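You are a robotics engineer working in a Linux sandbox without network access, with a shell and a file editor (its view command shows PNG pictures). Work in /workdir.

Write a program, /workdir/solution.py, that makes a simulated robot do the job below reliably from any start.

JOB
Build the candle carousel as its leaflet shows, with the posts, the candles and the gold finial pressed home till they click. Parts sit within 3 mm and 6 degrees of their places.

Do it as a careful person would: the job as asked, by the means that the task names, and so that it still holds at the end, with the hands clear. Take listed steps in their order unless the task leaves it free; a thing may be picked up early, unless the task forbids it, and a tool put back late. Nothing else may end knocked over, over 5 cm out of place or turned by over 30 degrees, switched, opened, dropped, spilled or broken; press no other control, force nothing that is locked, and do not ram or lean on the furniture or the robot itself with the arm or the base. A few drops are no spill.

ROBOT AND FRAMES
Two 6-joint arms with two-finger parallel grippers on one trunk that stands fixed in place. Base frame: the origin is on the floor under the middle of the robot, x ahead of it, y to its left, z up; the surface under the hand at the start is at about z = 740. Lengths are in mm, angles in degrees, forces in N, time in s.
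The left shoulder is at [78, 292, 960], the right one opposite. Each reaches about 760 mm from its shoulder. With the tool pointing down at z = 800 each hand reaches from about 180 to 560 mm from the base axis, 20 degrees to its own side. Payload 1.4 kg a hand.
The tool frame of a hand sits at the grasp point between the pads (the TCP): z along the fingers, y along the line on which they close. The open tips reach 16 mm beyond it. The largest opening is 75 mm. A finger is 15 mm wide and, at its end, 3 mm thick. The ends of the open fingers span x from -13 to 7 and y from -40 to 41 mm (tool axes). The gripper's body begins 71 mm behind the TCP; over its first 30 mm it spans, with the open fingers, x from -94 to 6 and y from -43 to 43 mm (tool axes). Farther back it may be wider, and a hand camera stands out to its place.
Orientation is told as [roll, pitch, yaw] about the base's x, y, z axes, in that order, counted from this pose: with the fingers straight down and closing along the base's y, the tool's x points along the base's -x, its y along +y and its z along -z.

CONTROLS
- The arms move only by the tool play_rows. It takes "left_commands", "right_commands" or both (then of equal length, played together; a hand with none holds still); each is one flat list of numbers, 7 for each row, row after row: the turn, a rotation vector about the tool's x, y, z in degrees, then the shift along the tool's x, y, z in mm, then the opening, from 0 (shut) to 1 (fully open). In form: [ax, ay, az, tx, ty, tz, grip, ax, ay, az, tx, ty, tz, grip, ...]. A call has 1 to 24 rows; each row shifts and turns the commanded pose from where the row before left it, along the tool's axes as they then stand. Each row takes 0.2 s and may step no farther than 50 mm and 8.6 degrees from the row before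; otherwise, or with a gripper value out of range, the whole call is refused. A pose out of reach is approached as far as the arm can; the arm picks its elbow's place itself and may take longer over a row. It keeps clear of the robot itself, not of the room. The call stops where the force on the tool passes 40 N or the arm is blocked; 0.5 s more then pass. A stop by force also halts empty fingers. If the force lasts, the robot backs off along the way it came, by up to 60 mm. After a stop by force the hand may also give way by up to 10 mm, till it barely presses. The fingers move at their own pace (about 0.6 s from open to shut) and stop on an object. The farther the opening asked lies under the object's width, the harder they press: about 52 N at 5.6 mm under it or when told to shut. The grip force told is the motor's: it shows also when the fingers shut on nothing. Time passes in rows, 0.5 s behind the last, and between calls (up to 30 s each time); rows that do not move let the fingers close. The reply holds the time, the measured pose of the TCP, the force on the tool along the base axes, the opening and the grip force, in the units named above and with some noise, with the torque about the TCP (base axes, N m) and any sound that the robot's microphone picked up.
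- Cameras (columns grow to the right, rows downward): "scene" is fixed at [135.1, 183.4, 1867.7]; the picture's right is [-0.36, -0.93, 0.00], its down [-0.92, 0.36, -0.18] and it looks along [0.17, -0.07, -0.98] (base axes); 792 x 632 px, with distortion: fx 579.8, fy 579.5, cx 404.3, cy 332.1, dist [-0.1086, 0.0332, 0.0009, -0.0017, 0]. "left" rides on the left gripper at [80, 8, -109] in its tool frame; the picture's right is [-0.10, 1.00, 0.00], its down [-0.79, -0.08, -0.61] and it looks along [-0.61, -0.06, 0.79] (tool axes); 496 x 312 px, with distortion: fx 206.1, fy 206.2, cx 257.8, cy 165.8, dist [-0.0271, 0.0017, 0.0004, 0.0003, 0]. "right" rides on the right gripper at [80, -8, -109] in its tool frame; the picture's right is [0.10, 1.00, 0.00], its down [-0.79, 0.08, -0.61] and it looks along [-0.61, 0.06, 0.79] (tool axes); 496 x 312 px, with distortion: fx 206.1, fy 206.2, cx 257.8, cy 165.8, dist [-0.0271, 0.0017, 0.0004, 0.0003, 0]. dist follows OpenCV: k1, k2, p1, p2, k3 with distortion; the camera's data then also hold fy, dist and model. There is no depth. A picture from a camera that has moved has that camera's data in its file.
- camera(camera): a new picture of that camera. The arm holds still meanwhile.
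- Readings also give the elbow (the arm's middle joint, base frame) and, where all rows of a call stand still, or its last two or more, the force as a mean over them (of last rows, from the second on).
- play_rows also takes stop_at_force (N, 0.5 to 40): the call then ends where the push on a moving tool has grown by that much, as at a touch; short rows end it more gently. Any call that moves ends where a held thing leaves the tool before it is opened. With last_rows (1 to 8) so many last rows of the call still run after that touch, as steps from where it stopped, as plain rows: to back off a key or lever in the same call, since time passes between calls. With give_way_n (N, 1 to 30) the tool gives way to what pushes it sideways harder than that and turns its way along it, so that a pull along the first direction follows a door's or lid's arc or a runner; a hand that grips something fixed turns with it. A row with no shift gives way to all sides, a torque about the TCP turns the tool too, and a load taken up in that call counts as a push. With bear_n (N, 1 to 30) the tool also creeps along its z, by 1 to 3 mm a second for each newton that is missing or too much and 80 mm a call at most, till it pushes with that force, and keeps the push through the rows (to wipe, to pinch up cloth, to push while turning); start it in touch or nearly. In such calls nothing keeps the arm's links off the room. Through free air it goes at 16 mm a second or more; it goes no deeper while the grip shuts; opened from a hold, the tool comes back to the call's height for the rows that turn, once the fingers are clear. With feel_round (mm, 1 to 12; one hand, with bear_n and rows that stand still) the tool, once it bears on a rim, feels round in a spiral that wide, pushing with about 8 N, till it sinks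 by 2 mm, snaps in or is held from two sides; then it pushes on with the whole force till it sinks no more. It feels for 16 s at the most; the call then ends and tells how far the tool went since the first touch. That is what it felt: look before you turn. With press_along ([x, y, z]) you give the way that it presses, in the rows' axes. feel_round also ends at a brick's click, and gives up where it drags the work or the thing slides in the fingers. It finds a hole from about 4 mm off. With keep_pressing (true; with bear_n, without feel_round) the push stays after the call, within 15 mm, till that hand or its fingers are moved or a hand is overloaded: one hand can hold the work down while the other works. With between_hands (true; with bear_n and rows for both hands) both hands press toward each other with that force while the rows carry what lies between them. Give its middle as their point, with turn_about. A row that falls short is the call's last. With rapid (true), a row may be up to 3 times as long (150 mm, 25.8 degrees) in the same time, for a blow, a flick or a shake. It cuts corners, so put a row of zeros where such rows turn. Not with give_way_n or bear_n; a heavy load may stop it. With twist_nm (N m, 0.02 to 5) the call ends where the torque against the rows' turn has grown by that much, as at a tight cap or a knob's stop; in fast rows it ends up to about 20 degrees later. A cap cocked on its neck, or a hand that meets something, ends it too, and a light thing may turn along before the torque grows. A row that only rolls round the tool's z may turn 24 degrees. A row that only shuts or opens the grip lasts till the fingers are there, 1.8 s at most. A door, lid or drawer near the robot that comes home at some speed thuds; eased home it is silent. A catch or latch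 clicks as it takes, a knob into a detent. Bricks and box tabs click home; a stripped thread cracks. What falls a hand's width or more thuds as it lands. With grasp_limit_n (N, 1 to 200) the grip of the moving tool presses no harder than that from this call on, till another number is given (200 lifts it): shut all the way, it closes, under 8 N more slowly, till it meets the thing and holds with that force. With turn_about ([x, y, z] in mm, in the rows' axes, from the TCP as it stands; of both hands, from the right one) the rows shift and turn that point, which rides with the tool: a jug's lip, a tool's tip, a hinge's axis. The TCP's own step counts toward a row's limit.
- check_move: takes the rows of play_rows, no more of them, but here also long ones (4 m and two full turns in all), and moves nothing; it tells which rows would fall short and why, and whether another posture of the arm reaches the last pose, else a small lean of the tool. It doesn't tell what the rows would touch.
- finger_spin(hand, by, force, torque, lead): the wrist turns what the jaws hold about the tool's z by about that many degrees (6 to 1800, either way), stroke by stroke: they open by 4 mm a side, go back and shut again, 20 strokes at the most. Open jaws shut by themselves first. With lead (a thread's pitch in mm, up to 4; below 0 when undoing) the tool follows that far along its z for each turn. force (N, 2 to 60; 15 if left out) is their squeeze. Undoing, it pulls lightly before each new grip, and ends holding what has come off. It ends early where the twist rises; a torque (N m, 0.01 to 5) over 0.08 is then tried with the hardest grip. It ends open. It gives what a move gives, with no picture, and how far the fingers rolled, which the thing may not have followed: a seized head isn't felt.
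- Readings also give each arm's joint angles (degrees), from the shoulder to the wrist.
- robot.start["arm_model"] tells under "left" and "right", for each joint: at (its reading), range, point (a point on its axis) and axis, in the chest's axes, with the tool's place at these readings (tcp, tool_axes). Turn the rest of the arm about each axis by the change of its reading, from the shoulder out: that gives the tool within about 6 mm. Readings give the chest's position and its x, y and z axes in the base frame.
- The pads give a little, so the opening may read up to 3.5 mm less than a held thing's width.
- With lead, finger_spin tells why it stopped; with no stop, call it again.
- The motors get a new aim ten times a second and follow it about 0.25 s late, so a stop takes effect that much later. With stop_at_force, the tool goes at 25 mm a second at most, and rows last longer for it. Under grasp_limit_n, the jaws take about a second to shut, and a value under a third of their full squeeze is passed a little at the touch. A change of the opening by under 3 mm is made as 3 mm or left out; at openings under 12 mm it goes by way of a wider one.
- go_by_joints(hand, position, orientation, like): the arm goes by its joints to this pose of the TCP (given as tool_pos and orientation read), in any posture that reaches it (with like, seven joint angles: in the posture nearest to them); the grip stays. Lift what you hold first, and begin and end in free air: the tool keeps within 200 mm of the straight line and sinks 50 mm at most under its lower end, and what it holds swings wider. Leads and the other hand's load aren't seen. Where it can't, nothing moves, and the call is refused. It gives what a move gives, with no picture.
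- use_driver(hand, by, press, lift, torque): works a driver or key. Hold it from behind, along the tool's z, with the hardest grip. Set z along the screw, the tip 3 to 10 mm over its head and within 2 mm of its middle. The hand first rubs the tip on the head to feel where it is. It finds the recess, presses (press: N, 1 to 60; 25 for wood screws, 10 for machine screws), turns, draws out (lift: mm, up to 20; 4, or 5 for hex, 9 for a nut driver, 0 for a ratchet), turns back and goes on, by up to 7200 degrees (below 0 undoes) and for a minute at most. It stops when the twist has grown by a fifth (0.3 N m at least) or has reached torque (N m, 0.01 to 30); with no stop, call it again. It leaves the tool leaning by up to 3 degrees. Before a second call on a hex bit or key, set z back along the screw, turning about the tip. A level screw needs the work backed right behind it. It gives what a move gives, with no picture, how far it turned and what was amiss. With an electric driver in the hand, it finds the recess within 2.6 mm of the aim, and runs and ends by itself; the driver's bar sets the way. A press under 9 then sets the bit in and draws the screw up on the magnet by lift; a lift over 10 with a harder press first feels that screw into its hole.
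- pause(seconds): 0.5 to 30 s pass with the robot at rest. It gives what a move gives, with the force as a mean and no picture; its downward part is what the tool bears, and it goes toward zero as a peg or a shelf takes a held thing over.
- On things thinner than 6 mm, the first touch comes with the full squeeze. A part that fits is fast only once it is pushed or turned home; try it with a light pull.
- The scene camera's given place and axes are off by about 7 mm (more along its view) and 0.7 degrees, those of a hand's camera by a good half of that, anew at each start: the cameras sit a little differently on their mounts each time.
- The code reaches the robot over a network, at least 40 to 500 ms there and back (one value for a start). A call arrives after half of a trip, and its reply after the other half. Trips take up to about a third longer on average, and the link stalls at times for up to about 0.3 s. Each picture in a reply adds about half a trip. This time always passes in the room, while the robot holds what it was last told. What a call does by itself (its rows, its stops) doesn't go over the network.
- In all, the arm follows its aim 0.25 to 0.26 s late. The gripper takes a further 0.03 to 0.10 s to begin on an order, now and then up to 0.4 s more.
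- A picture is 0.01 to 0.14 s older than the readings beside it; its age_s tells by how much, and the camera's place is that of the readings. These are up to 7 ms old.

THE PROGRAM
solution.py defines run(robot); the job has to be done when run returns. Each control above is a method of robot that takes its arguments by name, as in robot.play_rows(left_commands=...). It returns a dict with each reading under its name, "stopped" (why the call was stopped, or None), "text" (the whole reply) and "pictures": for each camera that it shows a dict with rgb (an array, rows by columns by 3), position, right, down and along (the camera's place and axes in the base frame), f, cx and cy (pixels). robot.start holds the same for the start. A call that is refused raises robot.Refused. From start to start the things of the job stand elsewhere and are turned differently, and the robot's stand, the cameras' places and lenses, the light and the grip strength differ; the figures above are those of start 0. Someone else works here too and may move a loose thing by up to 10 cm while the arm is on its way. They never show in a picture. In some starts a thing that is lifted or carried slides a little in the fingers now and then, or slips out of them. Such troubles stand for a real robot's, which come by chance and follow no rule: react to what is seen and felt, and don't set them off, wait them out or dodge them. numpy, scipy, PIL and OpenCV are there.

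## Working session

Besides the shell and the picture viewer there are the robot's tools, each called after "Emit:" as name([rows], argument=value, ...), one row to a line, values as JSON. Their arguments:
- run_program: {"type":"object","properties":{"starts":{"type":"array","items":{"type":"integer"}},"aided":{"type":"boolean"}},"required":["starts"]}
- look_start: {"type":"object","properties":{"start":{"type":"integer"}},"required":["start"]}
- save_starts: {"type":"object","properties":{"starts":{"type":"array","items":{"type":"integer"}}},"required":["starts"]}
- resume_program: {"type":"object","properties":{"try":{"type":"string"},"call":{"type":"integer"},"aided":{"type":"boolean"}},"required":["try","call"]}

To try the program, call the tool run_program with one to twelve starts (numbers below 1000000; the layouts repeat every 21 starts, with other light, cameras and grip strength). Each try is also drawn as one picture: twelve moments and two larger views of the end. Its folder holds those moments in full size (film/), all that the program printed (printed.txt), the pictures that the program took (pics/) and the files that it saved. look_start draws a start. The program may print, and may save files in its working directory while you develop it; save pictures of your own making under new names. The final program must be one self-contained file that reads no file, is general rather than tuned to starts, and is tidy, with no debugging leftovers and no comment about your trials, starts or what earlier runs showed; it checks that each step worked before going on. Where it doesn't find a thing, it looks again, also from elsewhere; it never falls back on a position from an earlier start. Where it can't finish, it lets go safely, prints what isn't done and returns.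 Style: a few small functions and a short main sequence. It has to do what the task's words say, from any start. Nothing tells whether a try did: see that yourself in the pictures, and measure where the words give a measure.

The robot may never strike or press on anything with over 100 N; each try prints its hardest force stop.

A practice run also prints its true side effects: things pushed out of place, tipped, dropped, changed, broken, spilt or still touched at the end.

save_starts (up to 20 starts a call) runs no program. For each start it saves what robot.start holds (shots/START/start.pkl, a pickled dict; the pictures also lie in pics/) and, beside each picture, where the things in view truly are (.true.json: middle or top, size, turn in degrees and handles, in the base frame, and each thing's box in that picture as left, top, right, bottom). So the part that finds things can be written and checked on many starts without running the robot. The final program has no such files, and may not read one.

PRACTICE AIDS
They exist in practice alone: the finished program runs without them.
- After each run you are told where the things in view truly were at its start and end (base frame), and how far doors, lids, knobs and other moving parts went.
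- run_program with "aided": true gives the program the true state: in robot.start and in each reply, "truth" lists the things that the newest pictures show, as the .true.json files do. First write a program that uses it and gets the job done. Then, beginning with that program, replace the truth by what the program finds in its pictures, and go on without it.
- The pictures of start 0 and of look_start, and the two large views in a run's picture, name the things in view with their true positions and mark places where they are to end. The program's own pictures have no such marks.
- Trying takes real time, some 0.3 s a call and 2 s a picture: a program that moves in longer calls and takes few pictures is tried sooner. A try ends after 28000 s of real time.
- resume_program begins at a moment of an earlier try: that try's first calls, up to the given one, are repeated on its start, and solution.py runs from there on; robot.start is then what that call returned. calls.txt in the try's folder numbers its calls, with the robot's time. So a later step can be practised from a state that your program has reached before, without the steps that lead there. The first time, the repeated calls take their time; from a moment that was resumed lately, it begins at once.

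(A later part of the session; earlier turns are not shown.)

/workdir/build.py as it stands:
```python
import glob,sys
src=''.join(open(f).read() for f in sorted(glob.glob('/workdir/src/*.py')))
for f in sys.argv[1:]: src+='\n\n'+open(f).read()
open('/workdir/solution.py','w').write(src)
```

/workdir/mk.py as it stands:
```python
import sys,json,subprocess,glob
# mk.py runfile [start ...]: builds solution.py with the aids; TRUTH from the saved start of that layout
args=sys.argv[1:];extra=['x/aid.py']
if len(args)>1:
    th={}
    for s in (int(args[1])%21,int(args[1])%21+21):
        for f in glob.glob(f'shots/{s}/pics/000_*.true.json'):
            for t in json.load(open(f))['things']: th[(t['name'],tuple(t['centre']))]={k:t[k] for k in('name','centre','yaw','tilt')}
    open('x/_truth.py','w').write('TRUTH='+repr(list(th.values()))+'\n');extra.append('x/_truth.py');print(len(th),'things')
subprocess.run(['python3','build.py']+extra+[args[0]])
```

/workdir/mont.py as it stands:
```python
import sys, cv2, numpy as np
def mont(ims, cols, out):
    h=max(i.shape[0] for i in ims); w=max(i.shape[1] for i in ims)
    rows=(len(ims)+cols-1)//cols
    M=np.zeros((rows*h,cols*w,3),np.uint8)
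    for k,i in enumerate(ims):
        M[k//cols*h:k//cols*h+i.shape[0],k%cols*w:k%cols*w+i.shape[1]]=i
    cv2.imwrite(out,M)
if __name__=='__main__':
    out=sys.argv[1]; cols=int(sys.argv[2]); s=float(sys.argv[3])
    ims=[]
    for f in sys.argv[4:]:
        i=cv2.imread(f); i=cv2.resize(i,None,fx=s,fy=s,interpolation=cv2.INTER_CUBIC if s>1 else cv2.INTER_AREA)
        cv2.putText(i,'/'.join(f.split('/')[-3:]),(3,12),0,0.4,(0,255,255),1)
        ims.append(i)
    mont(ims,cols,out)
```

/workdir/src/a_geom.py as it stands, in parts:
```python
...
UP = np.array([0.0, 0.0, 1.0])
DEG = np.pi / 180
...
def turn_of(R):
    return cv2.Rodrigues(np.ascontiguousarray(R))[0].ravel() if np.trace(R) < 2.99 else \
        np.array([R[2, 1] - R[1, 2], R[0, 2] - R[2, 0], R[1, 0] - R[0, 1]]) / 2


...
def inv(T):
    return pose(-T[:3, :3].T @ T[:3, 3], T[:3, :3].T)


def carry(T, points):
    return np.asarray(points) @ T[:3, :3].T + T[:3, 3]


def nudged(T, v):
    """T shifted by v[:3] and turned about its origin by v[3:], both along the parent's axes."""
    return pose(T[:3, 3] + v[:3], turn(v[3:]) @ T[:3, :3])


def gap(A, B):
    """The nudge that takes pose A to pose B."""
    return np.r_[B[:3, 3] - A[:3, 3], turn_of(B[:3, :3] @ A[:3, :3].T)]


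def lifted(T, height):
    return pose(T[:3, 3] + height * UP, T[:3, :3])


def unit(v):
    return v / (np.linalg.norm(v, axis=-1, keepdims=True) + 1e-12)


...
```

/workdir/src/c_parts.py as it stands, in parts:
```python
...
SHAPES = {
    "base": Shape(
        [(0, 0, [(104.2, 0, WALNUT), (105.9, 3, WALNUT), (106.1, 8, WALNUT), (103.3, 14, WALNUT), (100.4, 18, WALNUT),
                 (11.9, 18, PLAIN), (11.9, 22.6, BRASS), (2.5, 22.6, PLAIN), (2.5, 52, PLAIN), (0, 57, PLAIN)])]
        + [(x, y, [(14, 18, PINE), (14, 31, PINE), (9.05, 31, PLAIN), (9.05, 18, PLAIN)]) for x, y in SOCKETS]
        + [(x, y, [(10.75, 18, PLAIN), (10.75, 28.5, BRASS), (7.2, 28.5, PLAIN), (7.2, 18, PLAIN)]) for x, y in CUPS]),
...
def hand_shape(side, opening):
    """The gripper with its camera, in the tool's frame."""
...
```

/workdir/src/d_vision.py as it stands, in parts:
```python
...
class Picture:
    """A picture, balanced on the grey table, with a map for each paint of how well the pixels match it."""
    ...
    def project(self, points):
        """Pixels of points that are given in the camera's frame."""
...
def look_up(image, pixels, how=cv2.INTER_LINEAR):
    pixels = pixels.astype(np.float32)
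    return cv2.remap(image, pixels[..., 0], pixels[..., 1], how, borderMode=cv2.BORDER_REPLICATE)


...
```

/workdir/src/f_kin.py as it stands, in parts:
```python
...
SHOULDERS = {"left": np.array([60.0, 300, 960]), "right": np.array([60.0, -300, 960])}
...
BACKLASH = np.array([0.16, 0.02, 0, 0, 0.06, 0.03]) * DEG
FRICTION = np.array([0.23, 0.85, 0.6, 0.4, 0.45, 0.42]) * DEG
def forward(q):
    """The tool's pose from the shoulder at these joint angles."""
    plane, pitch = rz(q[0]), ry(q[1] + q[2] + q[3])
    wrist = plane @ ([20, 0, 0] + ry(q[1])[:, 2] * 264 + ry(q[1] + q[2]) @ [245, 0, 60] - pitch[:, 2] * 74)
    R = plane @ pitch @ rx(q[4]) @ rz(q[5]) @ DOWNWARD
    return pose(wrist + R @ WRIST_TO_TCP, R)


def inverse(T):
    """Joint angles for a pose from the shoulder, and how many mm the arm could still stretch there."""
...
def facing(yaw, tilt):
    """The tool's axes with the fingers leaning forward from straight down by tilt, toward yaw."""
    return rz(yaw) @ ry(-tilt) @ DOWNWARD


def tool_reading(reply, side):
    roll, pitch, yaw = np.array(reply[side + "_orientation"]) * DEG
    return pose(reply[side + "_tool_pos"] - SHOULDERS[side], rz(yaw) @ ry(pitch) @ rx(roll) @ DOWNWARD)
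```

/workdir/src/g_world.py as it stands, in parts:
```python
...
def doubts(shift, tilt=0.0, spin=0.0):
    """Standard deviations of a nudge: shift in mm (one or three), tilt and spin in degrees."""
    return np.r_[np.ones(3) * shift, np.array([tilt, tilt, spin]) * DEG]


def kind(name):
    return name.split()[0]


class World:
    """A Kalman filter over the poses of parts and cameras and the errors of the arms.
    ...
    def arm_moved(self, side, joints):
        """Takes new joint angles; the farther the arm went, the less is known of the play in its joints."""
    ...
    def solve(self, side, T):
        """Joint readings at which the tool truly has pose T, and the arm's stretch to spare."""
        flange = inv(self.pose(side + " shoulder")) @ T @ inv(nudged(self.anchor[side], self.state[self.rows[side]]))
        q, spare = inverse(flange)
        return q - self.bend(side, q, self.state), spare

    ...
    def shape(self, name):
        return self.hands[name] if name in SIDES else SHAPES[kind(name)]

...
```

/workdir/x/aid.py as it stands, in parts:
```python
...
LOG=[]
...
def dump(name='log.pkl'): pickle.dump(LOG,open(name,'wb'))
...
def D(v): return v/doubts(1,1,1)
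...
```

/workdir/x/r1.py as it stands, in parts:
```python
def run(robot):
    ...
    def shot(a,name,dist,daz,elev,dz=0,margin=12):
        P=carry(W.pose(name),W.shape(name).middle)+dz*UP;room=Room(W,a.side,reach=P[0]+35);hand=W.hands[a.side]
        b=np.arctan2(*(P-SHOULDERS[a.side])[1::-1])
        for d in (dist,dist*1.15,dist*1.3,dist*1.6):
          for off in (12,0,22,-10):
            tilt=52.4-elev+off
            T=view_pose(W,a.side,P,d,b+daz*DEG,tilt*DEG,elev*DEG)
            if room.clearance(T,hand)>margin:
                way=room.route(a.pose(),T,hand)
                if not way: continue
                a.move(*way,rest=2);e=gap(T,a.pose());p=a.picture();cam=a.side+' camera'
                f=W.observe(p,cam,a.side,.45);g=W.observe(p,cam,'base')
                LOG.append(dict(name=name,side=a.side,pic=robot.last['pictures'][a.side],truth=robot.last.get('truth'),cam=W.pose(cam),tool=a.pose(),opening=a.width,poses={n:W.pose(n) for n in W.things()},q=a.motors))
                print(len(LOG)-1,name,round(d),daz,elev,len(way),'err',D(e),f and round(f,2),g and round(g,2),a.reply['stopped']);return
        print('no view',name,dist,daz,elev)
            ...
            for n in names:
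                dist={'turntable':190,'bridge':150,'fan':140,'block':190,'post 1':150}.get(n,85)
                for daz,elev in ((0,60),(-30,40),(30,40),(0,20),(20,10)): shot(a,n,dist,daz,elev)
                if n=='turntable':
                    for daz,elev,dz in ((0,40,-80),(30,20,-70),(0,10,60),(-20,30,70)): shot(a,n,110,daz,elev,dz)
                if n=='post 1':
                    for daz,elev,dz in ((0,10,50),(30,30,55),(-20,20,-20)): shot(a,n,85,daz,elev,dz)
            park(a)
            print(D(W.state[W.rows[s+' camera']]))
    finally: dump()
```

```bash
cd /workdir && cat > src/h_arm.py <<'E'


# ---------------------------------------------------------------- moving an arm

class Arm:
    """Moves one arm to true poses, making up for the friction and backlash of its joints.

    The pose that the motors aim at cannot be read. It is reckoned, together with each joint's friction,
    from where the joints come to rest."""

    def __init__(self, robot, world, side):
        self.robot, self.world, self.side = robot, world, side
        self.aim = tool_reading(robot.start, side)
        self.motors = inverse(self.aim)[0]
        self.slack, self.friction = np.zeros(6), FRICTION.copy()
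        self.doubt = np.array([np.diag([0.7 * DEG, 0.25 * f]) ** 2 for f in FRICTION])
        self.opening = self.width = 75.0
        self.reply = robot.start

    def pose(self):
        return self.world.pose(self.side)

    def track(self, motors):
        self.slack = np.clip(self.slack - (motors - self.motors), -BACKLASH, BACKLASH)
        self.motors = motors

    def read(self, tool):
        self.track(inverse(tool)[0])
        self.world.arm_moved(self.side, self.motors + self.slack)

    def play(self, aims, **options):
        """Sends the tool's aim through these poses, a row for each."""
        rows = []
        for aim in aims:
            start, change = self.aim, gap(self.aim, aim)
            count = int(max(np.linalg.norm(change[:3]) / 49, np.linalg.norm(change[3:]) / (8.4 * DEG))) + 1
            for share in np.arange(1, count + 1) / count:
                step, self.aim = inv(self.aim) @ nudged(start, change * share), nudged(start, change * share)
                rows += [*(turn_of(step[:3, :3]) / DEG), *step[:3, 3], self.opening / 75]
        for first in range(0, len(rows), 7 * 24):
            commands = [float(v) for v in rows[first:first + 7 * 24]]
            self.reply = self.robot.play_rows(**{self.side + "_commands": commands}, **options)
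            if self.reply["stopped"]:
                break
        self.read(tool_reading(self.reply, self.side))
        if abs(self.reply[self.side + "_opening"] - self.width) > 0.3:
            self.width = self.reply[self.side + "_opening"]
            self.world.hands[self.side] = hand_shape(self.side, self.width)

    def follow(self, path, rest=1, **options):
        """Moves the joints through a path of angles, each joint's aim leading by its friction."""
        links, way, aims = self.motors + self.slack, np.zeros(6), []
        aim, before = inverse(self.aim)[0], self.motors
        for q in path:
            moving = np.abs(q - links) > 0.015 * DEG
            way, links = np.where(moving, np.sign(q - links), way), np.where(moving, q, links)
            aim = np.where(way == 0, aim, links + way * (BACKLASH + self.friction))
            aims.append(forward(aim))
        for q in path[:-1]:
            self.track(q)
        self.play(aims + aims[-1:] * rest, **options)
        self.reckon(aim, way, np.abs(np.array(path) - before).max())

    def reckon(self, aim, way, travel):
        """Corrects the aim and the friction by how far the joints stayed behind."""
        self.doubt[:, 0, 0] += (0.02 * DEG + min(0.02 * travel, 0.5 * DEG)) ** 2
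        self.doubt[:, 1, 1] += (min(0.005 * travel, 0.1 * DEG) * FRICTION / DEG) ** 2
        for joint in np.flatnonzero(way):
            rate = np.array([1, way[joint]])
            shared = self.doubt[joint] @ rate
            gain = shared / (rate @ shared + (0.03 * DEG) ** 2)
            lag = aim[joint] - self.motors[joint] - way[joint] * self.friction[joint]
            aim[joint] -= gain[0] * lag
            self.friction[joint] += gain[1] * lag
            self.doubt[joint] -= np.outer(gain, shared)
        self.friction = np.clip(self.friction, 0.4 * FRICTION, 1.8 * FRICTION)
        self.aim = forward(aim)

    def line(self, goals, step=30.0):
        """Joint angles along straight lines through the goal poses, slowing down toward the last."""
        path, here, q = [], self.pose(), self.motors
        for number, goal in enumerate(goals):
            change, end = gap(here, goal), self.world.solve(self.side, goal)[0]
            count = int(max(np.linalg.norm(change[:3]) / step, np.linalg.norm(change[3:]) / (6.5 * DEG),
                            np.abs(end - q).max() / (7 * DEG))) + 1
            shares = np.arange(1, count + 1) / count
            if number == len(goals) - 1 and np.linalg.norm(change[:3]) / count > 8:
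                shares = np.r_[shares[:-1], 1 - np.array([0.4, 0.1, 0]) / count]
            path += [self.world.solve(self.side, nudged(here, change * share))[0] for share in shares]
            here, q = goal, end
        return path

    def move(self, *goals, step=30.0, **options):
        self.follow(self.line(goals, step), **options)

    def picture(self):
        """A picture from the hand's camera, taken at rest."""
        for _ in range(3):
            picture = Picture(self.robot.camera(camera=self.side)["pictures"][self.side])
            before = forward(self.motors)
            self.read(pose(-SHOULDERS[self.side]) @ picture.stated @ inv(self.world.stated_mount[self.side]))
            if np.linalg.norm(gap(before, forward(self.motors)) * doubts(1, 200 / DEG, 200 / DEG)) < 1.2:
                break
        return picture
E
python3 - <<'E'
p='/workdir/x/r1.py';s=open(p).read()
s=s.replace("e=gap(T,a.pose());p=a.picture()","e=gap(T,a.pose());a.move(T);e2=gap(T,a.pose());p=a.picture()").replace("'err',D(e),","'err',e[:3],e2[:3],")
s=s.replace("print(D(W.state[W.rows[s+' camera']]))","print(D(W.state[W.rows[s+' camera']]),a.friction/DEG)")
open(p,'w').write(s)
E
python3 mk.py x/r1.py 2
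```

```text
15 things
```

Emit:
run_program(starts=[2])

```text
start 2: the program ran to its end; ended at 251 s after 141 calls; force stops 0; side effects: none; picture: runs/008_start2/film.png
truly, at the start (base frame, mm): carousel base middle [489.0, 36.0, 768.0], turned -93.0 degrees; carousel turntable middle [562.0, 237.0, 829.0], turned -68.0 degrees; wooden fir tree middle [382.0, 192.0, 771.0], turned -48.0 degrees; wooden toadstool middle [385.0, 447.0, 763.0], turned -74.0 degrees; wooden toadstool middle [597.0, 373.0, 763.0], turned 144.0 degrees; green bridge middle [306.0, 27.0, 747.0], turned 107.0 degrees; carousel fan wheel middle [372.0, -201.0, 752.0], turned -33.0 degrees; turned post middle [596.0, -223.0, 818.0], turned -82.0 degrees; turned post middle [605.0, -282.0, 818.0], turned -82.0 degrees; red carousel candle middle [528.0, -172.0, 778.0], turned -82.0 degrees; red carousel candle middle [537.0, -232.0, 778.0], turned -82.0 degrees; red carousel candle middle [546.0, -291.0, 778.0], turned -82.0 degrees; red carousel candle middle [588.0, -164.0, 778.0], turned -82.0 degrees; gold finial middle [311.0, 339.0, 751.0], turned 166.0 degrees
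truly, at the end (base frame, mm): carousel base middle [489.0, 36.0, 768.0], turned -93.0 degrees; carousel turntable middle [562.0, 237.0, 829.0], turned -68.0 degrees; wooden fir tree middle [382.0, 192.0, 771.0], turned -48.0 degrees; wooden toadstool middle [385.0, 447.0, 763.0], turned -74.0 degrees; wooden toadstool middle [597.0, 373.0, 763.0], turned 144.0 degrees; green bridge middle [306.0, 27.0, 747.0], turned 107.0 degrees; carousel fan wheel middle [372.0, -201.0, 752.0], turned -33.0 degrees; turned post middle [596.0, -223.0, 818.0], turned -82.0 degrees; turned post middle [605.0, -282.0, 818.0], turned -82.0 degrees; red carousel candle middle [528.0, -172.0, 778.0], turned -82.0 degrees; red carousel candle middle [537.0, -232.0, 778.0], turned -82.0 degrees; red carousel candle middle [546.0, -291.0, 778.0], turned -82.0 degrees; red carousel candle middle [588.0, -164.0, 778.0], turned -82.0 degrees; gold finial middle [311.0, 339.0, 751.0], turned 166.0 degrees
rr [ 0.77 -0.43  0.8 ] [ 0.23 -0.95  0.97] 0.54 0.39 None
19 finial 136 0 60 3 err [-0.77 -0.19 -0.26] [-1.85 -0.52 -1.  ] 0.76 0.62 None
20 finial 110 -30 40 3 err [ 0.3  -0.68 -0.82] [-2.84 -0.48 -1.3 ] 0.72 0.51 None
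21 finial 110 30 40 3 err [1.12 0.88 1.35] [-1.1   0.34 -0.25] 0.7 None None
22 finial 98 0 20 3 err [-0.4   0.85 -1.44] [ 0.56  0.41 -0.4 ] 0.54 0.57 None
no view finial 85 20 10
23 bridge 150 0 60 3 err [ 1.99 -0.34  1.65] [-2.49  0.73 -2.24] 0.69 0.76 None
24 bridge 150 -30 40 3 err [ 0.25  0.37 -0.98] [ 0.18  1.34 -0.78] 0.76 0.6 None
no view bridge 150 30 40
25 bridge 150 0 20 3 err [-0.44  0.04 -1.1 ] [-0.36 -0.13 -0.04] 0.53 0.36 None
no view bridge 150 20 10
[-3.54  0.02 -3.19  0.32  0.46  0.52] [0.12 0.66 0.51 0.17 0.19 0.18]
no view base 290 0 50
no view base 290 25 35
no view base 290 -25 40
no view fan 140 0 60
26 fan 140 -30 40 1 err [3.4  2.63 1.69] [-4.43 -0.94 -0.88] 0.64 0.73 None
27 fan 140 30 40 3 err [ 1.25 -0.27  0.92] [-1.38  0.51 -0.52] 0.64 0.47 None
28 fan 140 0 20 3 err [-1.77 -1.65 -0.71] [-0.28 -0.31  0.68] 0.46 0.51 None
no view fan 140 20 10
29 block 218 0 60 3 err [ 0.66 -0.24 -0.81] [-1.39 -0.12  1.01] 0.71 0.76 None
30 block 218 -30 40 3 err [0.17 0.06 3.16] [-0.25 -0.63 -0.9 ] 0.68 None None
31 block 190 30 40 3 err [1.59 0.35 0.53] [ 0.31 -0.34 -0.81] 0.66 0.44 None
32 block 218 0 20 3 err [-2.86  0.21 -1.45] [-1.16 -1.68 -2.55] 0.49 0.52 None
33 block 218 20 10 3 err [ 1.1   0.7  -0.81] [-0.77 -0.13 -0.76] 0.5 0.43 None
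no view post 1 150 0 60
34 post 1 150 -30 40 3 err [-1.81 -0.29 -4.41] [0.5  0.73 2.9 ] 0.66 None None
35 post 1 240 30 40 3 err [ 2.67 -1.23  3.63] [-1.28 -0.37  1.93] 0.67 0.83 None
36 post 1 150 0 20 3 err [-0.97  1.78  1.21] [-1.44 -0.12 -3.04] 0.66 0.78 None
37 post 1 150 20 10 3 err [0.58 0.88 1.62] [-0.04  0.33  0.22] 0.49 0.54 None
38 post 1 85 0 10 3 err [ 0.56 -1.2   1.56] [-0.77  0.17 -1.33] 0.52 None None
39 post 1 85 30 30 3 err [-0.9  -0.4  -8.29] [-1.73 -0.5  -1.11] 0.67 0.73 None
40 post 1 136 -20 20 3 err [2.97 2.55 9.12] [ 0.75 -0.98  0.86] 0.49 None None
no view candle 1 85 0 60
41 candle 1 136 -30 40 3 err [ 1.23 -1.01 -1.43] [-1.25 -1.93 -1.66] 0.68 0.78 None
42 candle 1 136 30 40 3 err [-0.6   3.38  3.93] [-1.38  1.7  -3.76] 0.55 0.68 None
43 candle 1 98 0 20 3 err [-1.19  0.03 -1.43] [-0.35 -0.57 -0.08] 0.5 0.46 None
44 candle 1 110 20 10 3 err [ 0.36  0.36 -1.67] [-0.39 -1.21 -0.79] 0.5 0.33 None
[-9.23 -0.66  1.37 -0.56  0.12 -0.42] [0.26 0.78 0.34 0.35 0.32 0.17]
```

```bash
cd /workdir && cat > x/r2.py <<'E'
def run(robot):
    W=World(robot.start);a=Arm(robot,W,'left');rng=np.random.default_rng(0)
    def rec(tag,q): LOG.append(dict(tag=tag,aim=q.copy(),q=a.motors.copy(),t=a.reply['t'],F=a.reply['left_contact_force'],j=a.reply['left_joint angles']))
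    def to(q,tag,rest=0): a.play([forward(q)]*(1+rest));rec(tag,q)
    try:
        a.move(lifted(a.pose(),50))
        for P,tilt in (([480,250,1030],30),([620,250,1030],55)):
            a.move(pose(P,facing(0,tilt*DEG)));t=a.reply['t']
            r=robot.go_by_joints(hand='left',position=P,orientation=[0,-tilt,0]);print(r['text'],r['t']-t)
            a.aim=pose(P-SHOULDERS['left'],facing(0,tilt*DEG));a.reply=r;a.read(tool_reading(r,'left'));q0=inverse(a.aim)[0];rec('gbj',q0)
            to(q0,'still');
            for k in list(range(1,9))+list(range(7,-9,-1))+list(range(-7,1)): to(q0+k*.25*DEG,'ramp')
            for d in (2,0,-2,0,4,0,-4,0,1,-1,1.5,-1.5,2,-2):
                to(q0+d*DEG,'step')
                if abs(d)==2: to(q0+d*DEG,'hold',5)
            for k in range(20): to(q0+rng.uniform(-1.5,1.5,6)*DEG,'rand')
    finally: dump()
E
python3 mk.py x/r2.py
```

```text
(no output)
```

Emit:
run_program(starts=[2])

```text
start 2: the program ran to its end; ended at 139 s after 147 calls; force stops 0; side effects: none; picture: runs/009_start2/film.png
truly, at the start (base frame, mm): carousel base middle [489.0, 36.0, 768.0], turned -93.0 degrees; carousel turntable middle [562.0, 237.0, 829.0], turned -68.0 degrees; wooden fir tree middle [382.0, 192.0, 771.0], turned -48.0 degrees; wooden toadstool middle [385.0, 447.0, 763.0], turned -74.0 degrees; wooden toadstool middle [597.0, 373.0, 763.0], turned 144.0 degrees; green bridge middle [306.0, 27.0, 747.0], turned 107.0 degrees; carousel fan wheel middle [372.0, -201.0, 752.0], turned -33.0 degrees; turned post middle [596.0, -223.0, 818.0], turned -82.0 degrees; turned post middle [605.0, -282.0, 818.0], turned -82.0 degrees; red carousel candle middle [528.0, -172.0, 778.0], turned -82.0 degrees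; red carousel candle middle [537.0, -232.0, 778.0], turned -82.0 degrees; red carousel candle middle [546.0, -291.0, 778.0], turned -82.0 degrees; red carousel candle middle [588.0, -164.0, 778.0], turned -82.0 degrees; gold finial middle [311.0, 339.0, 751.0], turned 166.0 degrees
truly, at the end (base frame, mm): carousel base middle [489.0, 36.0, 768.0], turned -93.0 degrees; carousel turntable middle [562.0, 237.0, 829.0], turned -68.0 degrees; wooden fir tree middle [382.0, 192.0, 771.0], turned -48.0 degrees; wooden toadstool middle [385.0, 447.0, 763.0], turned -74.0 degrees; wooden toadstool middle [597.0, 373.0, 763.0], turned 144.0 degrees; green bridge middle [306.0, 27.0, 747.0], turned 107.0 degrees; carousel fan wheel middle [372.0, -201.0, 752.0], turned -33.0 degrees; turned post middle [596.0, -223.0, 818.0], turned -82.0 degrees; turned post middle [605.0, -282.0, 818.0], turned -82.0 degrees; red carousel candle middle [528.0, -172.0, 778.0], turned -82.0 degrees; red carousel candle middle [537.0, -232.0, 778.0], turned -82.0 degrees; red carousel candle middle [546.0, -291.0, 778.0], turned -82.0 degrees; red carousel candle middle [588.0, -164.0, 778.0], turned -82.0 degrees; gold finial middle [311.0, 339.0, 751.0], turned 166.0 degrees; carousel leaflet middle [772.0, 2.0, 873.0], turned -86.0 degrees
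t: 5.4
left_tool_pos: [480.3, 248.7, 1023.0]
left_orientation: [0.1, -28.5, -0.2]
left_contact_force: [3.1, -0.8, 0.1]
left_moment: [-0.02, 0.02, 0.01]
left_opening: 75.0
left_grip_force: 0.1
left_joint angles: [7.8, 17.6, 0.0, 76.2, 58.0, 93.7, 6.7]
left_elbow: [159.2, 287.2, 1211.9]
right_tool_pos: [264.6, -466.0, 1004.6]
right_orientation: [-0.7, -0.3, -0.2]
right_contact_force: [0.7, 1.0, 0.0]
right_moment: [-0.02, 0.0, -0.05]
right_opening: 75.0
right_grip_force: 0.0
right_joint angles: [-33.6, 5.5, 0.0, 93.2, 80.7, 90.4, -33.4]
right_elbow: [98.1, -325.0, 1222.9]
chest position: [-0.2, 0.1, 960.2]
chest axes: [[1.0, 0.0, 0.0], [0.0, 1.0, 0.0], [0.0, 0.0, 1.0]] 0.9000000000000004
t: 73.5
left_tool_pos: [621.1, 251.4, 1022.9]
left_orientation: [0.3, -54.0, 0.1]
left_contact_force: [3.3, -0.2, 1.3]
left_moment: [0.03, 0.05, 0.01]
left_opening: 75.0
left_grip_force: 0.1
left_joint angles: [6.3, 27.8, 0.0, 74.5, 23.9, 95.4, 3.8]
left_elbow: [201.9, 283.9, 1194.1]
right_tool_pos: [264.5, -466.1, 1004.6]
right_orientation: [-0.7, -0.3, -0.2]
right_contact_force: [0.0, 0.1, 0.4]
right_moment: [0.01, -0.03, -0.02]
right_opening: 75.0
right_grip_force: 0.0
right_joint angles: [-33.6, 5.5, 0.0, 93.2, 80.7, 90.4, -33.4]
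right_elbow: [98.1, -325.0, 1222.9]
chest position: [-0.2, 0.1, 960.2]
chest axes: [[1.0, 0.0, 0.0], [0.0, 1.0, 0.0], [0.0, 0.0, 1.0]] 0.9000000000000057
```

```bash
cd /workdir/x && cat > p2.py <<'E'
from dev import *
L=pickle.load(open('/workdir/runs/009_start2/log.pkl','rb'))
for l in L[:75]:
    if l['tag']=='gbj': q0=l['aim']
    if l['tag']=='rand': break
    print(l['tag'],'%.2f'%((l['aim']-q0)[0]/DEG),(l['q']-q0)/DEG,'lag',(l['aim']-l['q'])/DEG,l['F'])
E
python3 p2.py; python3 -c "import matplotlib; print(matplotlib.__version__)"
```

```text
gbj 0.00 [-0.12  1.35 -0.62  0.78 -0.11  0.03] lag [ 0.12 -1.35  0.62 -0.78  0.11 -0.03] [3.1, -0.8, 0.1]
still 0.00 [-0.06  1.35 -0.61  0.76 -0.09  0.06] lag [ 0.06 -1.35  0.61 -0.76  0.09 -0.06] [4.8, -1.3, 1.4]
ramp 0.25 [-0.04  0.99 -0.37  0.81  0.06  0.13] lag [ 0.29 -0.74  0.62 -0.56  0.19  0.12] [3.9, -1.1, 1.8]
ramp 0.50 [0.32 0.95 0.02 0.55 0.01 0.26] lag [ 0.18 -0.45  0.48 -0.05  0.49  0.24] [2.8, -0.7, 0.6]
ramp 0.75 [0.57 0.94 0.11 0.49 0.29 0.21] lag [ 0.18 -0.19  0.64  0.26  0.46  0.54] [1.0, 0.2, 0.3]
ramp 1.00 [0.75 1.   0.67 0.64 0.69 0.81] lag [ 0.25 -0.    0.33  0.36  0.31  0.19] [1.0, -0.7, 1.7]
ramp 1.25 [0.98 0.9  1.4  0.75 0.93 0.93] lag [ 0.27  0.35 -0.15  0.5   0.32  0.32] [2.7, -0.4, 2.6]
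ramp 1.50 [1.25 0.98 1.47 0.81 0.96 1.06] lag [0.25 0.52 0.03 0.69 0.54 0.44] [1.4, -0.1, 0.9]
ramp 1.75 [1.36 1.2  1.44 1.4  1.43 1.46] lag [0.39 0.55 0.31 0.35 0.32 0.29] [1.2, 0.1, 1.7]
ramp 2.00 [1.78 1.5  1.65 1.63 1.62 1.49] lag [0.22 0.5  0.35 0.37 0.38 0.51] [1.4, -0.8, 2.8]
ramp 1.75 [1.8  1.47 1.67 1.62 1.46 1.56] lag [-0.05  0.28  0.08  0.13  0.29  0.19] [-0.8, -0.3, 0.2]
ramp 1.50 [1.43 1.4  1.64 1.74 1.59 1.63] lag [ 0.07  0.1  -0.14 -0.24 -0.09 -0.13] [-3.2, 1.2, -1.2]
ramp 1.25 [1.29 1.49 1.43 1.64 1.47 1.73] lag [-0.04 -0.24 -0.18 -0.39 -0.22 -0.48] [0.2, 1.2, 0.0]
ramp 1.00 [1.06 1.48 1.37 1.49 1.39 1.48] lag [-0.06 -0.48 -0.37 -0.49 -0.39 -0.48] [-0.4, 0.4, -1.7]
ramp 0.75 [0.74 1.37 1.2  1.32 1.11 1.38] lag [ 0.01 -0.62 -0.45 -0.57 -0.36 -0.63] [-0.8, 0.6, -1.0]
ramp 0.50 [0.79 1.45 0.94 1.   0.48 0.76] lag [-0.29 -0.95 -0.44 -0.5   0.02 -0.26] [-0.4, -1.0, -1.3]
ramp 0.25 [0.61 1.06 0.79 0.33 0.47 0.75] lag [-0.36 -0.81 -0.54 -0.08 -0.22 -0.5 ] [1.5, -0.9, 0.2]
ramp 0.00 [-0.01  0.82  0.71  0.24  0.49  0.48] lag [ 0.01 -0.82 -0.71 -0.24 -0.49 -0.48] [-2.0, 0.2, -2.8]
ramp -0.25 [-0.07  0.51  0.23 -0.12  0.11  0.36] lag [-0.18 -0.76 -0.48 -0.13 -0.36 -0.61] [6.4, -0.5, 1.8]
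ramp -0.50 [-0.39  0.21  0.07 -0.4  -0.19 -0.02] lag [-0.11 -0.71 -0.57 -0.1  -0.31 -0.48] [2.7, 0.6, 0.2]
ramp -0.75 [-0.63 -0.04 -0.18 -0.43 -0.36 -0.1 ] lag [-0.12 -0.71 -0.57 -0.32 -0.39 -0.65] [0.3, -0.6, -1.1]
ramp -1.00 [-0.82 -0.3  -0.36 -0.7  -0.49 -0.33] lag [-0.18 -0.7  -0.64 -0.3  -0.51 -0.67] [-1.8, 1.4, -3.9]
ramp -1.25 [-1.   -0.51 -0.56 -0.93 -0.85 -0.73] lag [-0.25 -0.74 -0.69 -0.32 -0.4  -0.52] [1.7, -0.2, 0.1]
ramp -1.50 [-1.41 -0.84 -0.64 -1.44 -1.01 -1.03] lag [-0.09 -0.66 -0.86 -0.06 -0.49 -0.47] [0.6, 0.6, -0.2]
ramp -1.75 [-1.58 -0.96 -1.07 -1.34 -1.51 -1.42] lag [-0.17 -0.79 -0.68 -0.41 -0.24 -0.33] [-0.4, 0.1, -1.9]
ramp -2.00 [-1.78 -1.51 -1.3  -1.97 -1.52 -1.42] lag [-0.22 -0.49 -0.7  -0.03 -0.48 -0.58] [3.8, -1.3, 0.5]
ramp -1.75 [-1.71 -1.53 -1.26 -1.89 -1.63 -1.55] lag [-0.04 -0.22 -0.49  0.14 -0.12 -0.2 ] [1.5, -1.2, -0.5]
ramp -1.50 [-1.56 -1.48 -1.26 -1.85 -1.61 -1.51] lag [ 0.06 -0.02 -0.24  0.35  0.11  0.01] [-0.3, -0.1, -0.9]
ramp -1.25 [-1.41 -1.49 -1.02 -1.77 -1.57 -1.53] lag [ 0.16  0.24 -0.23  0.52  0.32  0.28] [-3.6, -0.6, -1.9]
ramp -1.00 [-1.26 -1.41 -1.14 -1.39 -1.27 -1.47] lag [0.26 0.41 0.14 0.39 0.27 0.47] [2.3, -1.2, 1.8]
ramp -0.75 [-0.89 -1.6  -0.74 -1.29 -1.12 -1.34] lag [ 0.14  0.85 -0.01  0.54  0.37  0.59] [2.8, -0.8, 2.6]
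ramp -0.50 [-0.75 -1.27 -0.65 -0.98 -0.74 -0.92] lag [0.25 0.77 0.15 0.48 0.24 0.42] [-4.2, 0.5, -2.0]
ramp -0.25 [-0.65 -1.03 -0.14 -0.78 -0.27 -0.43] lag [ 0.4   0.78 -0.11  0.53  0.02  0.18] [-2.1, 1.1, -0.7]
ramp 0.00 [-0.31 -0.8  -0.2  -0.45 -0.29 -0.35] lag [0.31 0.8  0.2  0.45 0.29 0.35] [-2.3, 0.7, -0.3]
step 2.00 [1.83 1.45 0.81 2.12 1.66 1.42] lag [ 0.17  0.55  1.19 -0.12  0.34  0.58] [3.9, -0.3, 3.2]
hold 2.00 [1.83 1.51 0.79 2.17 1.64 1.42] lag [ 0.17  0.49  1.21 -0.17  0.36  0.58] [0.4, -0.3, 0.7]
step 0.00 [0.26 0.99 0.38 1.18 0.21 0.55] lag [-0.26 -0.99 -0.38 -1.18 -0.21 -0.55] [0.7, 0.4, -1.8]
step -2.00 [-1.76 -1.51 -1.1  -1.54 -1.36 -1.65] lag [-0.24 -0.49 -0.9  -0.46 -0.64 -0.35] [-3.1, 1.3, -3.8]
hold -2.00 [-1.75 -1.6  -1.05 -1.62 -1.46 -1.66] lag [-0.25 -0.4  -0.95 -0.38 -0.54 -0.34] [-0.3, 0.2, -0.9]
step 0.00 [-0.09 -1.26  0.29 -1.11 -0.59 -0.49] lag [ 0.09  1.26 -0.29  1.11  0.59  0.49] [2.3, -0.3, 3.0]
step 4.00 [3.66 3.76 3.07 3.63 3.56 3.55] lag [0.34 0.24 0.93 0.37 0.44 0.45] [-1.6, 0.3, 1.9]
step 0.00 [0.06 1.33 0.42 0.23 0.48 0.69] lag [-0.06 -1.33 -0.42 -0.23 -0.48 -0.69] [-0.2, 0.4, -1.9]
step -4.00 [-3.76 -2.97 -4.01 -3.6  -3.82 -3.8 ] lag [-0.24 -1.03  0.01 -0.4  -0.18 -0.2 ] [5.4, -0.9, 2.4]
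step 0.00 [-0.33 -0.65 -0.47 -0.73 -0.33 -0.19] lag [0.33 0.65 0.47 0.73 0.33 0.19] [-1.6, 0.0, -0.6]
step 1.00 [0.81 0.26 0.91 0.42 0.6  0.44] lag [0.19 0.74 0.09 0.58 0.4  0.56] [4.1, -1.4, 3.1]
step -1.00 [-0.77 -0.42  0.22 -0.57 -0.68 -0.5 ] lag [-0.23 -0.58 -1.22 -0.43 -0.32 -0.5 ] [5.7, -0.8, -0.3]
step 1.50 [1.14 0.45 1.21 0.91 1.1  1.11] lag [0.36 1.05 0.29 0.59 0.4  0.39] [-2.9, 0.5, -1.2]
step -1.50 [-1.76 -0.8  -0.51 -0.89 -0.84 -0.61] lag [ 0.26 -0.7  -0.99 -0.61 -0.66 -0.89] [2.6, -0.9, -0.3]
step 2.00 [1.74 0.97 1.85 1.56 1.64 1.58] lag [0.26 1.03 0.15 0.44 0.36 0.42] [0.6, -0.4, 1.4]
hold 2.00 [1.78 1.01 1.82 1.64 1.61 1.56] lag [0.22 0.99 0.18 0.36 0.39 0.44] [-1.1, -0.3, 0.1]
step -2.00 [-1.68 -0.95 -1.02 -1.73 -1.88 -1.44] lag [-0.32 -1.05 -0.98 -0.27 -0.12 -0.56] [0.0, -0.1, -1.3]
hold -2.00 [-1.69 -0.91 -1.12 -1.67 -1.87 -1.43] lag [-0.31 -1.09 -0.88 -0.33 -0.13 -0.57] [0.3, -0.1, -1.2]Traceback (most recent call last):
  File "<string>", line 1, in <module>
    import matplotlib; print(matplotlib.__version__)
    ^^^^^^^^^^^^^^^^^
ModuleNotFoundError: No module named 'matplotlib'
```

```bash
cd /workdir/x && cat > p2.py <<'E'
from dev import *
L=pickle.load(open('/workdir/runs/009_start2/log.pkl','rb'))
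for i,l in enumerate(L):
    if l['tag']=='gbj': q0=l['aim']
    if i>=72 and l['tag'] in('gbj','still','ramp'):
        j=np.array(l['j']);qj=np.array([-j[0],j[1],j[3]-90,j[4]-90,j[5]-90,j[6]])
        print(l['tag'],'%5.2f'%((l['aim']-q0)[0]/DEG),(l['q']-q0)/DEG,qj-q0/DEG,gap(forward(l['aim']),forward(l['q']))[:3])
E
python3 p2.py; head -30 /workdir/runs/008_start2/printed.txt
```

```text
gbj  0.00 [ 0.09  0.99 -0.54  0.57  0.24  0.1 ] [ 0.05  0.96 -0.49  0.57  0.2   0.15] [ 1.1  1.4 -7.1]
still  0.00 [ 0.12  0.99 -0.53  0.56  0.22  0.08] [ 0.05  0.96 -0.49  0.57  0.2   0.05] [ 1.1  1.6 -7.1]
ramp  0.25 [ 0.22  0.96 -0.08  0.24  0.23  0.03] [ 0.25  0.96 -0.09  0.27  0.2   0.05] [ 1.75 -0.4  -4.29]
ramp  0.50 [0.36 0.97 0.17 0.5  0.33 0.17] [0.35 0.96 0.21 0.47 0.3  0.15] [ 1.36 -1.8  -2.  ]
ramp  0.75 [0.45 0.96 0.3  0.59 0.5  0.26] [0.45 0.96 0.21 0.67 0.5  0.25] [ 1.84 -3.5   1.75]
ramp  1.00 [0.59 1.02 0.38 0.77 0.79 0.74] [0.55 0.96 0.41 0.77 0.8  0.75] [ 2.39 -4.69  4.88]
ramp  1.25 [1.1  1.07 0.93 1.08 0.79 0.89] [1.05 1.06 0.91 1.07 0.7  0.85] [ 1.3  -2.67  4.38]
ramp  1.50 [1.23 1.07 0.96 1.49 1.27 1.11] [1.25 1.06 1.01 1.37 1.3  1.15] [ 1.27 -3.15  7.85]
ramp  1.75 [1.63 1.1  1.51 1.42 1.26 1.35] [1.65 1.16 1.51 1.37 1.3  1.35] [ 1.31 -2.41  8.59]
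ramp  2.00 [1.85 1.29 2.03 1.74 1.47 1.37] [1.85 1.36 2.01 1.77 1.5  1.45] [ 0.21 -2.47  6.99]
ramp  1.75 [1.67 1.24 1.99 1.84 1.54 1.43] [1.65 1.26 1.91 1.87 1.5  1.45] [-1.49 -1.01  2.79]
ramp  1.50 [1.55 1.27 1.93 1.76 1.56 1.43] [1.55 1.26 1.91 1.77 1.5  1.45] [-2.43  0.95 -1.65]
ramp  1.25 [1.43 1.24 1.62 1.59 1.4  1.45] [1.45 1.26 1.61 1.57 1.4  1.45] [-2.2   2.23 -3.42]
ramp  1.00 [1.26 1.19 1.6  1.13 1.12 1.37] [1.25 1.26 1.51 1.27 1.1  1.35] [-2.01  2.81 -6.42]
ramp  0.75 [0.78 1.3  0.66 1.36 1.18 1.23] [0.75 1.26 0.81 1.27 1.2  1.25] [-1.06  1.3  -6.15]
ramp  0.50 [0.66 1.25 0.6  1.14 0.89 1.03] [0.65 1.16 0.71 0.97 0.9  1.05] [-1.44  2.4  -9.5 ]
ramp  0.25 [0.56 1.17 0.61 0.56 0.36 0.6 ] [0.55 1.16 0.61 0.57 0.4  0.65] [ -0.85   3.2  -12.19]
ramp  0.00 [0.17 1.12 0.52 0.51 0.44 0.63] [0.15 1.16 0.51 0.47 0.4  0.65] [ -1.7   2.7 -15.8]
ramp -0.25 [-0.04  1.04 -0.17  0.34  0.03  0.19] [-0.05  0.96 -0.09  0.27  0.1   0.25] [ -0.28   2.61 -14.54]
ramp -0.50 [-0.32  0.89 -0.25 -0.14 -0.03  0.12] [-0.35  0.86 -0.19 -0.23 -0.    0.15] [  0.21   2.62 -16.1 ]
ramp -0.75 [-0.46  0.44 -0.23 -0.33 -0.35 -0.26] [-0.45  0.46 -0.29 -0.23 -0.4  -0.25] [ -0.74   3.73 -16.39]
ramp -1.00 [-0.8   0.31 -0.99 -0.36 -0.53 -0.43] [-0.75  0.26 -0.89 -0.43 -0.6  -0.45] [  0.28   2.84 -14.51]
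ramp -1.25 [-0.94 -0.25 -0.92 -0.69 -0.94 -0.86] [-0.95 -0.24 -0.89 -0.73 -0.9  -0.85] [ -0.53   3.75 -13.75]
ramp -1.50 [-1.23 -0.45 -0.87 -1.06 -1.13 -1.23] [-1.25 -0.44 -0.99 -0.93 -1.1  -1.25] [ -0.77   3.67 -16.21]
ramp -1.75 [-1.49 -0.61 -1.22 -1.15 -1.29 -1.45] [-1.55 -0.54 -1.29 -1.13 -1.2  -1.45] [ -0.64   3.78 -16.8 ]
ramp -2.00 [-1.65 -0.83 -1.35 -1.53 -2.   -1.51] [-1.65 -0.74 -1.39 -1.53 -1.9  -1.45] [ -0.34   3.19 -17.71]
ramp -1.75 [-1.74 -0.86 -1.3  -1.64 -1.62 -1.47] [-1.75 -0.84 -1.39 -1.53 -1.6  -1.45] [  0.16   0.28 -12.3 ]
ramp -1.50 [-1.51 -0.8  -1.29 -1.51 -1.65 -1.48] [-1.55 -0.74 -1.39 -1.43 -1.7  -1.45] [ 0.63 -0.63 -8.31]
ramp -1.25 [-1.46 -0.78 -1.01 -1.3  -1.53 -1.42] [-1.45 -0.74 -1.09 -1.23 -1.6  -1.45] [-0.03 -2.75 -6.15]
ramp -1.00 [-1.22 -0.73 -1.16 -1.1  -1.46 -1.43] [-1.25 -0.74 -1.09 -1.13 -1.5  -1.45] [ 0.78 -3.36 -1.11]
ramp -0.75 [-1.03 -0.67 -1.16 -1.04 -1.04 -1.15] [-1.05 -0.74 -1.09 -1.13 -1.   -1.15] [ 1.66 -3.57  3.21]
ramp -0.50 [-0.56 -0.7  -0.61 -0.83 -0.73 -0.82] [-0.55 -0.64 -0.69 -0.83 -0.7  -0.75] [ 0.91 -1.08  3.8 ]
ramp -0.25 [-0.51 -0.72 -0.6  -0.73 -0.54 -0.62] [-0.45 -0.64 -0.59 -0.73 -0.6  -0.65] [ 1.42 -3.29  8.46]
ramp  0.00 [-0.08 -0.61 -0.25 -0.28 -0.54 -0.45] [-0.15 -0.64 -0.19 -0.33 -0.5  -0.45] [ 0.6 -2.1  8.4]
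no view base 290 0 50
1 base 290 25 35 1 err [-2.46 -4.98  2.31] [-2.02  1.6  -3.14] 0.69 0.84 None
2 base 290 -25 40 1 err [ 0.6   0.04 -0.87] [ 1.83 -1.75  9.66] 0.73 0.82 None
3 turntable 218 0 60 3 err [-2.52  0.84 -1.83] [ 1.12 -0.43  3.63] 0.75 0.87 None
4 turntable 190 -30 40 1 err [-0.6  -0.43 -2.86] [ 1.59 -0.46  0.47] 0.74 0.77 None
5 turntable 190 30 40 1 err [-0.6  -1.31 -0.03] [ 0.33  1.1  -0.16] 0.72 0.86 None
6 turntable 190 0 20 1 err [-0.81  2.03  0.78] [ 1.11 -0.84  0.4 ] 0.75 0.77 None
7 turntable 190 20 10 1 err [ 2.45 -1.18  3.05] [-1.58  0.39 -3.4 ] 0.5 0.85 None
no view turntable 110 0 40
no view turntable 110 30 20
8 turntable 110 0 10 3 err [-0.5  -0.08  1.7 ] [ 0.19 -1.29 -0.17] 0.5 None None
9 turntable 110 -20 30 1 err [-1.75 -0.65 -2.84] [ 0.57  0.48 -0.15] 0.75 0.81 None
10 toadstool 1 136 0 60 3 err [0.36 0.09 1.27] [-0.12 -0.14 -1.35] 0.77 None None
11 toadstool 1 98 -30 40 3 err [ 0.43 -0.16  1.92] [-3.01 -1.63 -4.  ] 0.76 0.49 None
12 toadstool 1 98 30 40 3 err [2.7  1.39 0.72] [-2.26 -0.59 -1.34] 0.71 None None
13 toadstool 1 85 0 20 3 err [-0.35 -0.36  1.16] [-0.73 -0.34 -2.16] 0.56 None None
no view toadstool 1 85 20 10
14 tree 110 0 60 3 err [-0.53  1.79 -2.46] [-3.39  1.57 -0.65] 0.62 0.7 None
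15 tree 85 -30 40 3 err [-0.35 -1.76 -1.  ] [-1.88 -0.16 -1.31] 0.68 0.61 None
16 tree 85 30 40 3 err [ 0.83 -1.78  2.3 ] [ 0.54  1.02 -0.28] 0.7 0.58 None
17 tree 85 0 20 3 err [-0.42  0.63 -3.21] [ 1.59 -0.34  4.42] 0.53 0.37 None
18 tree 85 20 10 3 err [ 0.77 -0.43  0.8 ] [ 0.23 -0.95  0.97] 0.54 0.39 None
19 finial 136 0 60 3 err [-0.77 -0.19 -0.26] [-1.85 -0.52 -1.  ] 0.76 0.62 None
20 finial 110 -30 40 3 err [ 0.3  -0.68 -0.82] [-2.84 -0.48 -1.3 ] 0.72 0.51 None
21 finial 110 30 40 3 err [1.12 0.88 1.35] [-1.1   0.34 -0.25] 0.7 None None
22 finial 98 0 20 3 err [-0.4   0.85 -1.44] [ 0.56  0.41 -0.4 ] 0.54 0.57 None
no view finial 85 20 10
23 bridge 150 0 60 3 err [ 1.99 -0.34  1.65] [-2.49  0.73 -2.24] 0.69 0.76 None
24 bridge 150 -30 40 3 err [ 0.25  0.37 -0.98] [ 0.18  1.34 -0.78] 0.76 0.6 None
no view bridge 150 30 40
```

```bash
cd /workdir/x && cat > s0.py <<'E'
from dev import *
L=pickle.load(open('/workdir/runs/008_start2/log.pkl','rb'))
def views(name,ids=None,k=None):
    V=[]
    for i,l in enumerate(L):
        if (ids and i in ids) or (not ids and l['name']==name):
            eye=inv(l['cam']);p=Picture(l['pic'])
            oth=[(SHAPES[kind(n)],eye@T) for n,T in l['poses'].items() if n!=name]+[(hand_shape(l['side'],l['opening']),eye@l['tool'])]
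            V.append(dict(pic=p,T=eye@l['poses'][name],others=oth,up=eye[:3,2],i=i,cam=l['cam']))
    return V
def crop(v,shape,box=500,pad=10):
    pic=v['pic'];u=pic.project(carry(v['T'],shape.extent))
    x0,y0=np.maximum(u.min(0).astype(int)-pad,0);x1,y1=np.minimum(u.max(0).astype(int)+pad,pic.size)
    s=min(box/(x1-x0),box/(y1-y0),9)
    return cv2.rotate(cv2.resize(np.clip(pic.rgb[y0:y1,x0:x1,::-1]*170,0,255).astype(np.uint8),None,fx=s,fy=s,interpolation=cv2.INTER_CUBIC),cv2.ROTATE_180)
def flat(v,T,w,h0,h1,s=8):
    """picture resampled on the plane through the axis of T that faces the camera; grid in mm"""
    eye=inv(T)[:3,3];side=unit(np.cross(UP,eye))
    X,Z=np.meshgrid(np.arange(-w,w,1/s),np.arange(h1,h0,-1/s))
    P=X[...,None]*side+Z[...,None]*UP;u=v['pic'].project(carry(T,P.reshape(-1,3))).reshape(*X.shape,2)
    im=np.clip(look_up(v['pic'].rgb,u,cv2.INTER_CUBIC)[...,::-1]*170,0,255).astype(np.uint8).copy()
    for z in range(int(np.ceil(h0/5))*5,int(h1),5):
        y=int((h1-z)*s);cv2.line(im,(0,y),(14 if z%10 else 24,y),(255,0,0),1)
        if z%10==0: cv2.putText(im,str(z),(26,y+4),0,.4,(255,0,0),1)
    for x in range(-int(w/5)*5,int(w),5): cv2.line(im,(int((x+w)*s),0),(int((x+w)*s),10 if x else 20),(255,0,0),1)
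    return im
E
cat > s1.py <<'E'
from s0 import *
ims=[]
for n,i in (('toadstool 1',13),('toadstool 1',11),('tree',18),('tree',17),('candle 1',44),('candle 1',43)):
    v=views(n,[i])[0];ims.append(flat(v,v['T'],22,-8,72,7))
mont(ims,6,'/workdir/v/a.png')
ims=[]
for n,i in (('turntable',7),('turntable',8),('turntable',6),('post 1',38),('post 1',37),('post 1',40)):
    v=views(n,[i])[0];ims.append(flat(v,v['T'],60 if i in(6,7) else 22,-15,185,5))
cv2.imwrite('/workdir/v/b.png',np.hstack(ims))
E
python3 s1.py
```

```text
(no output)
```

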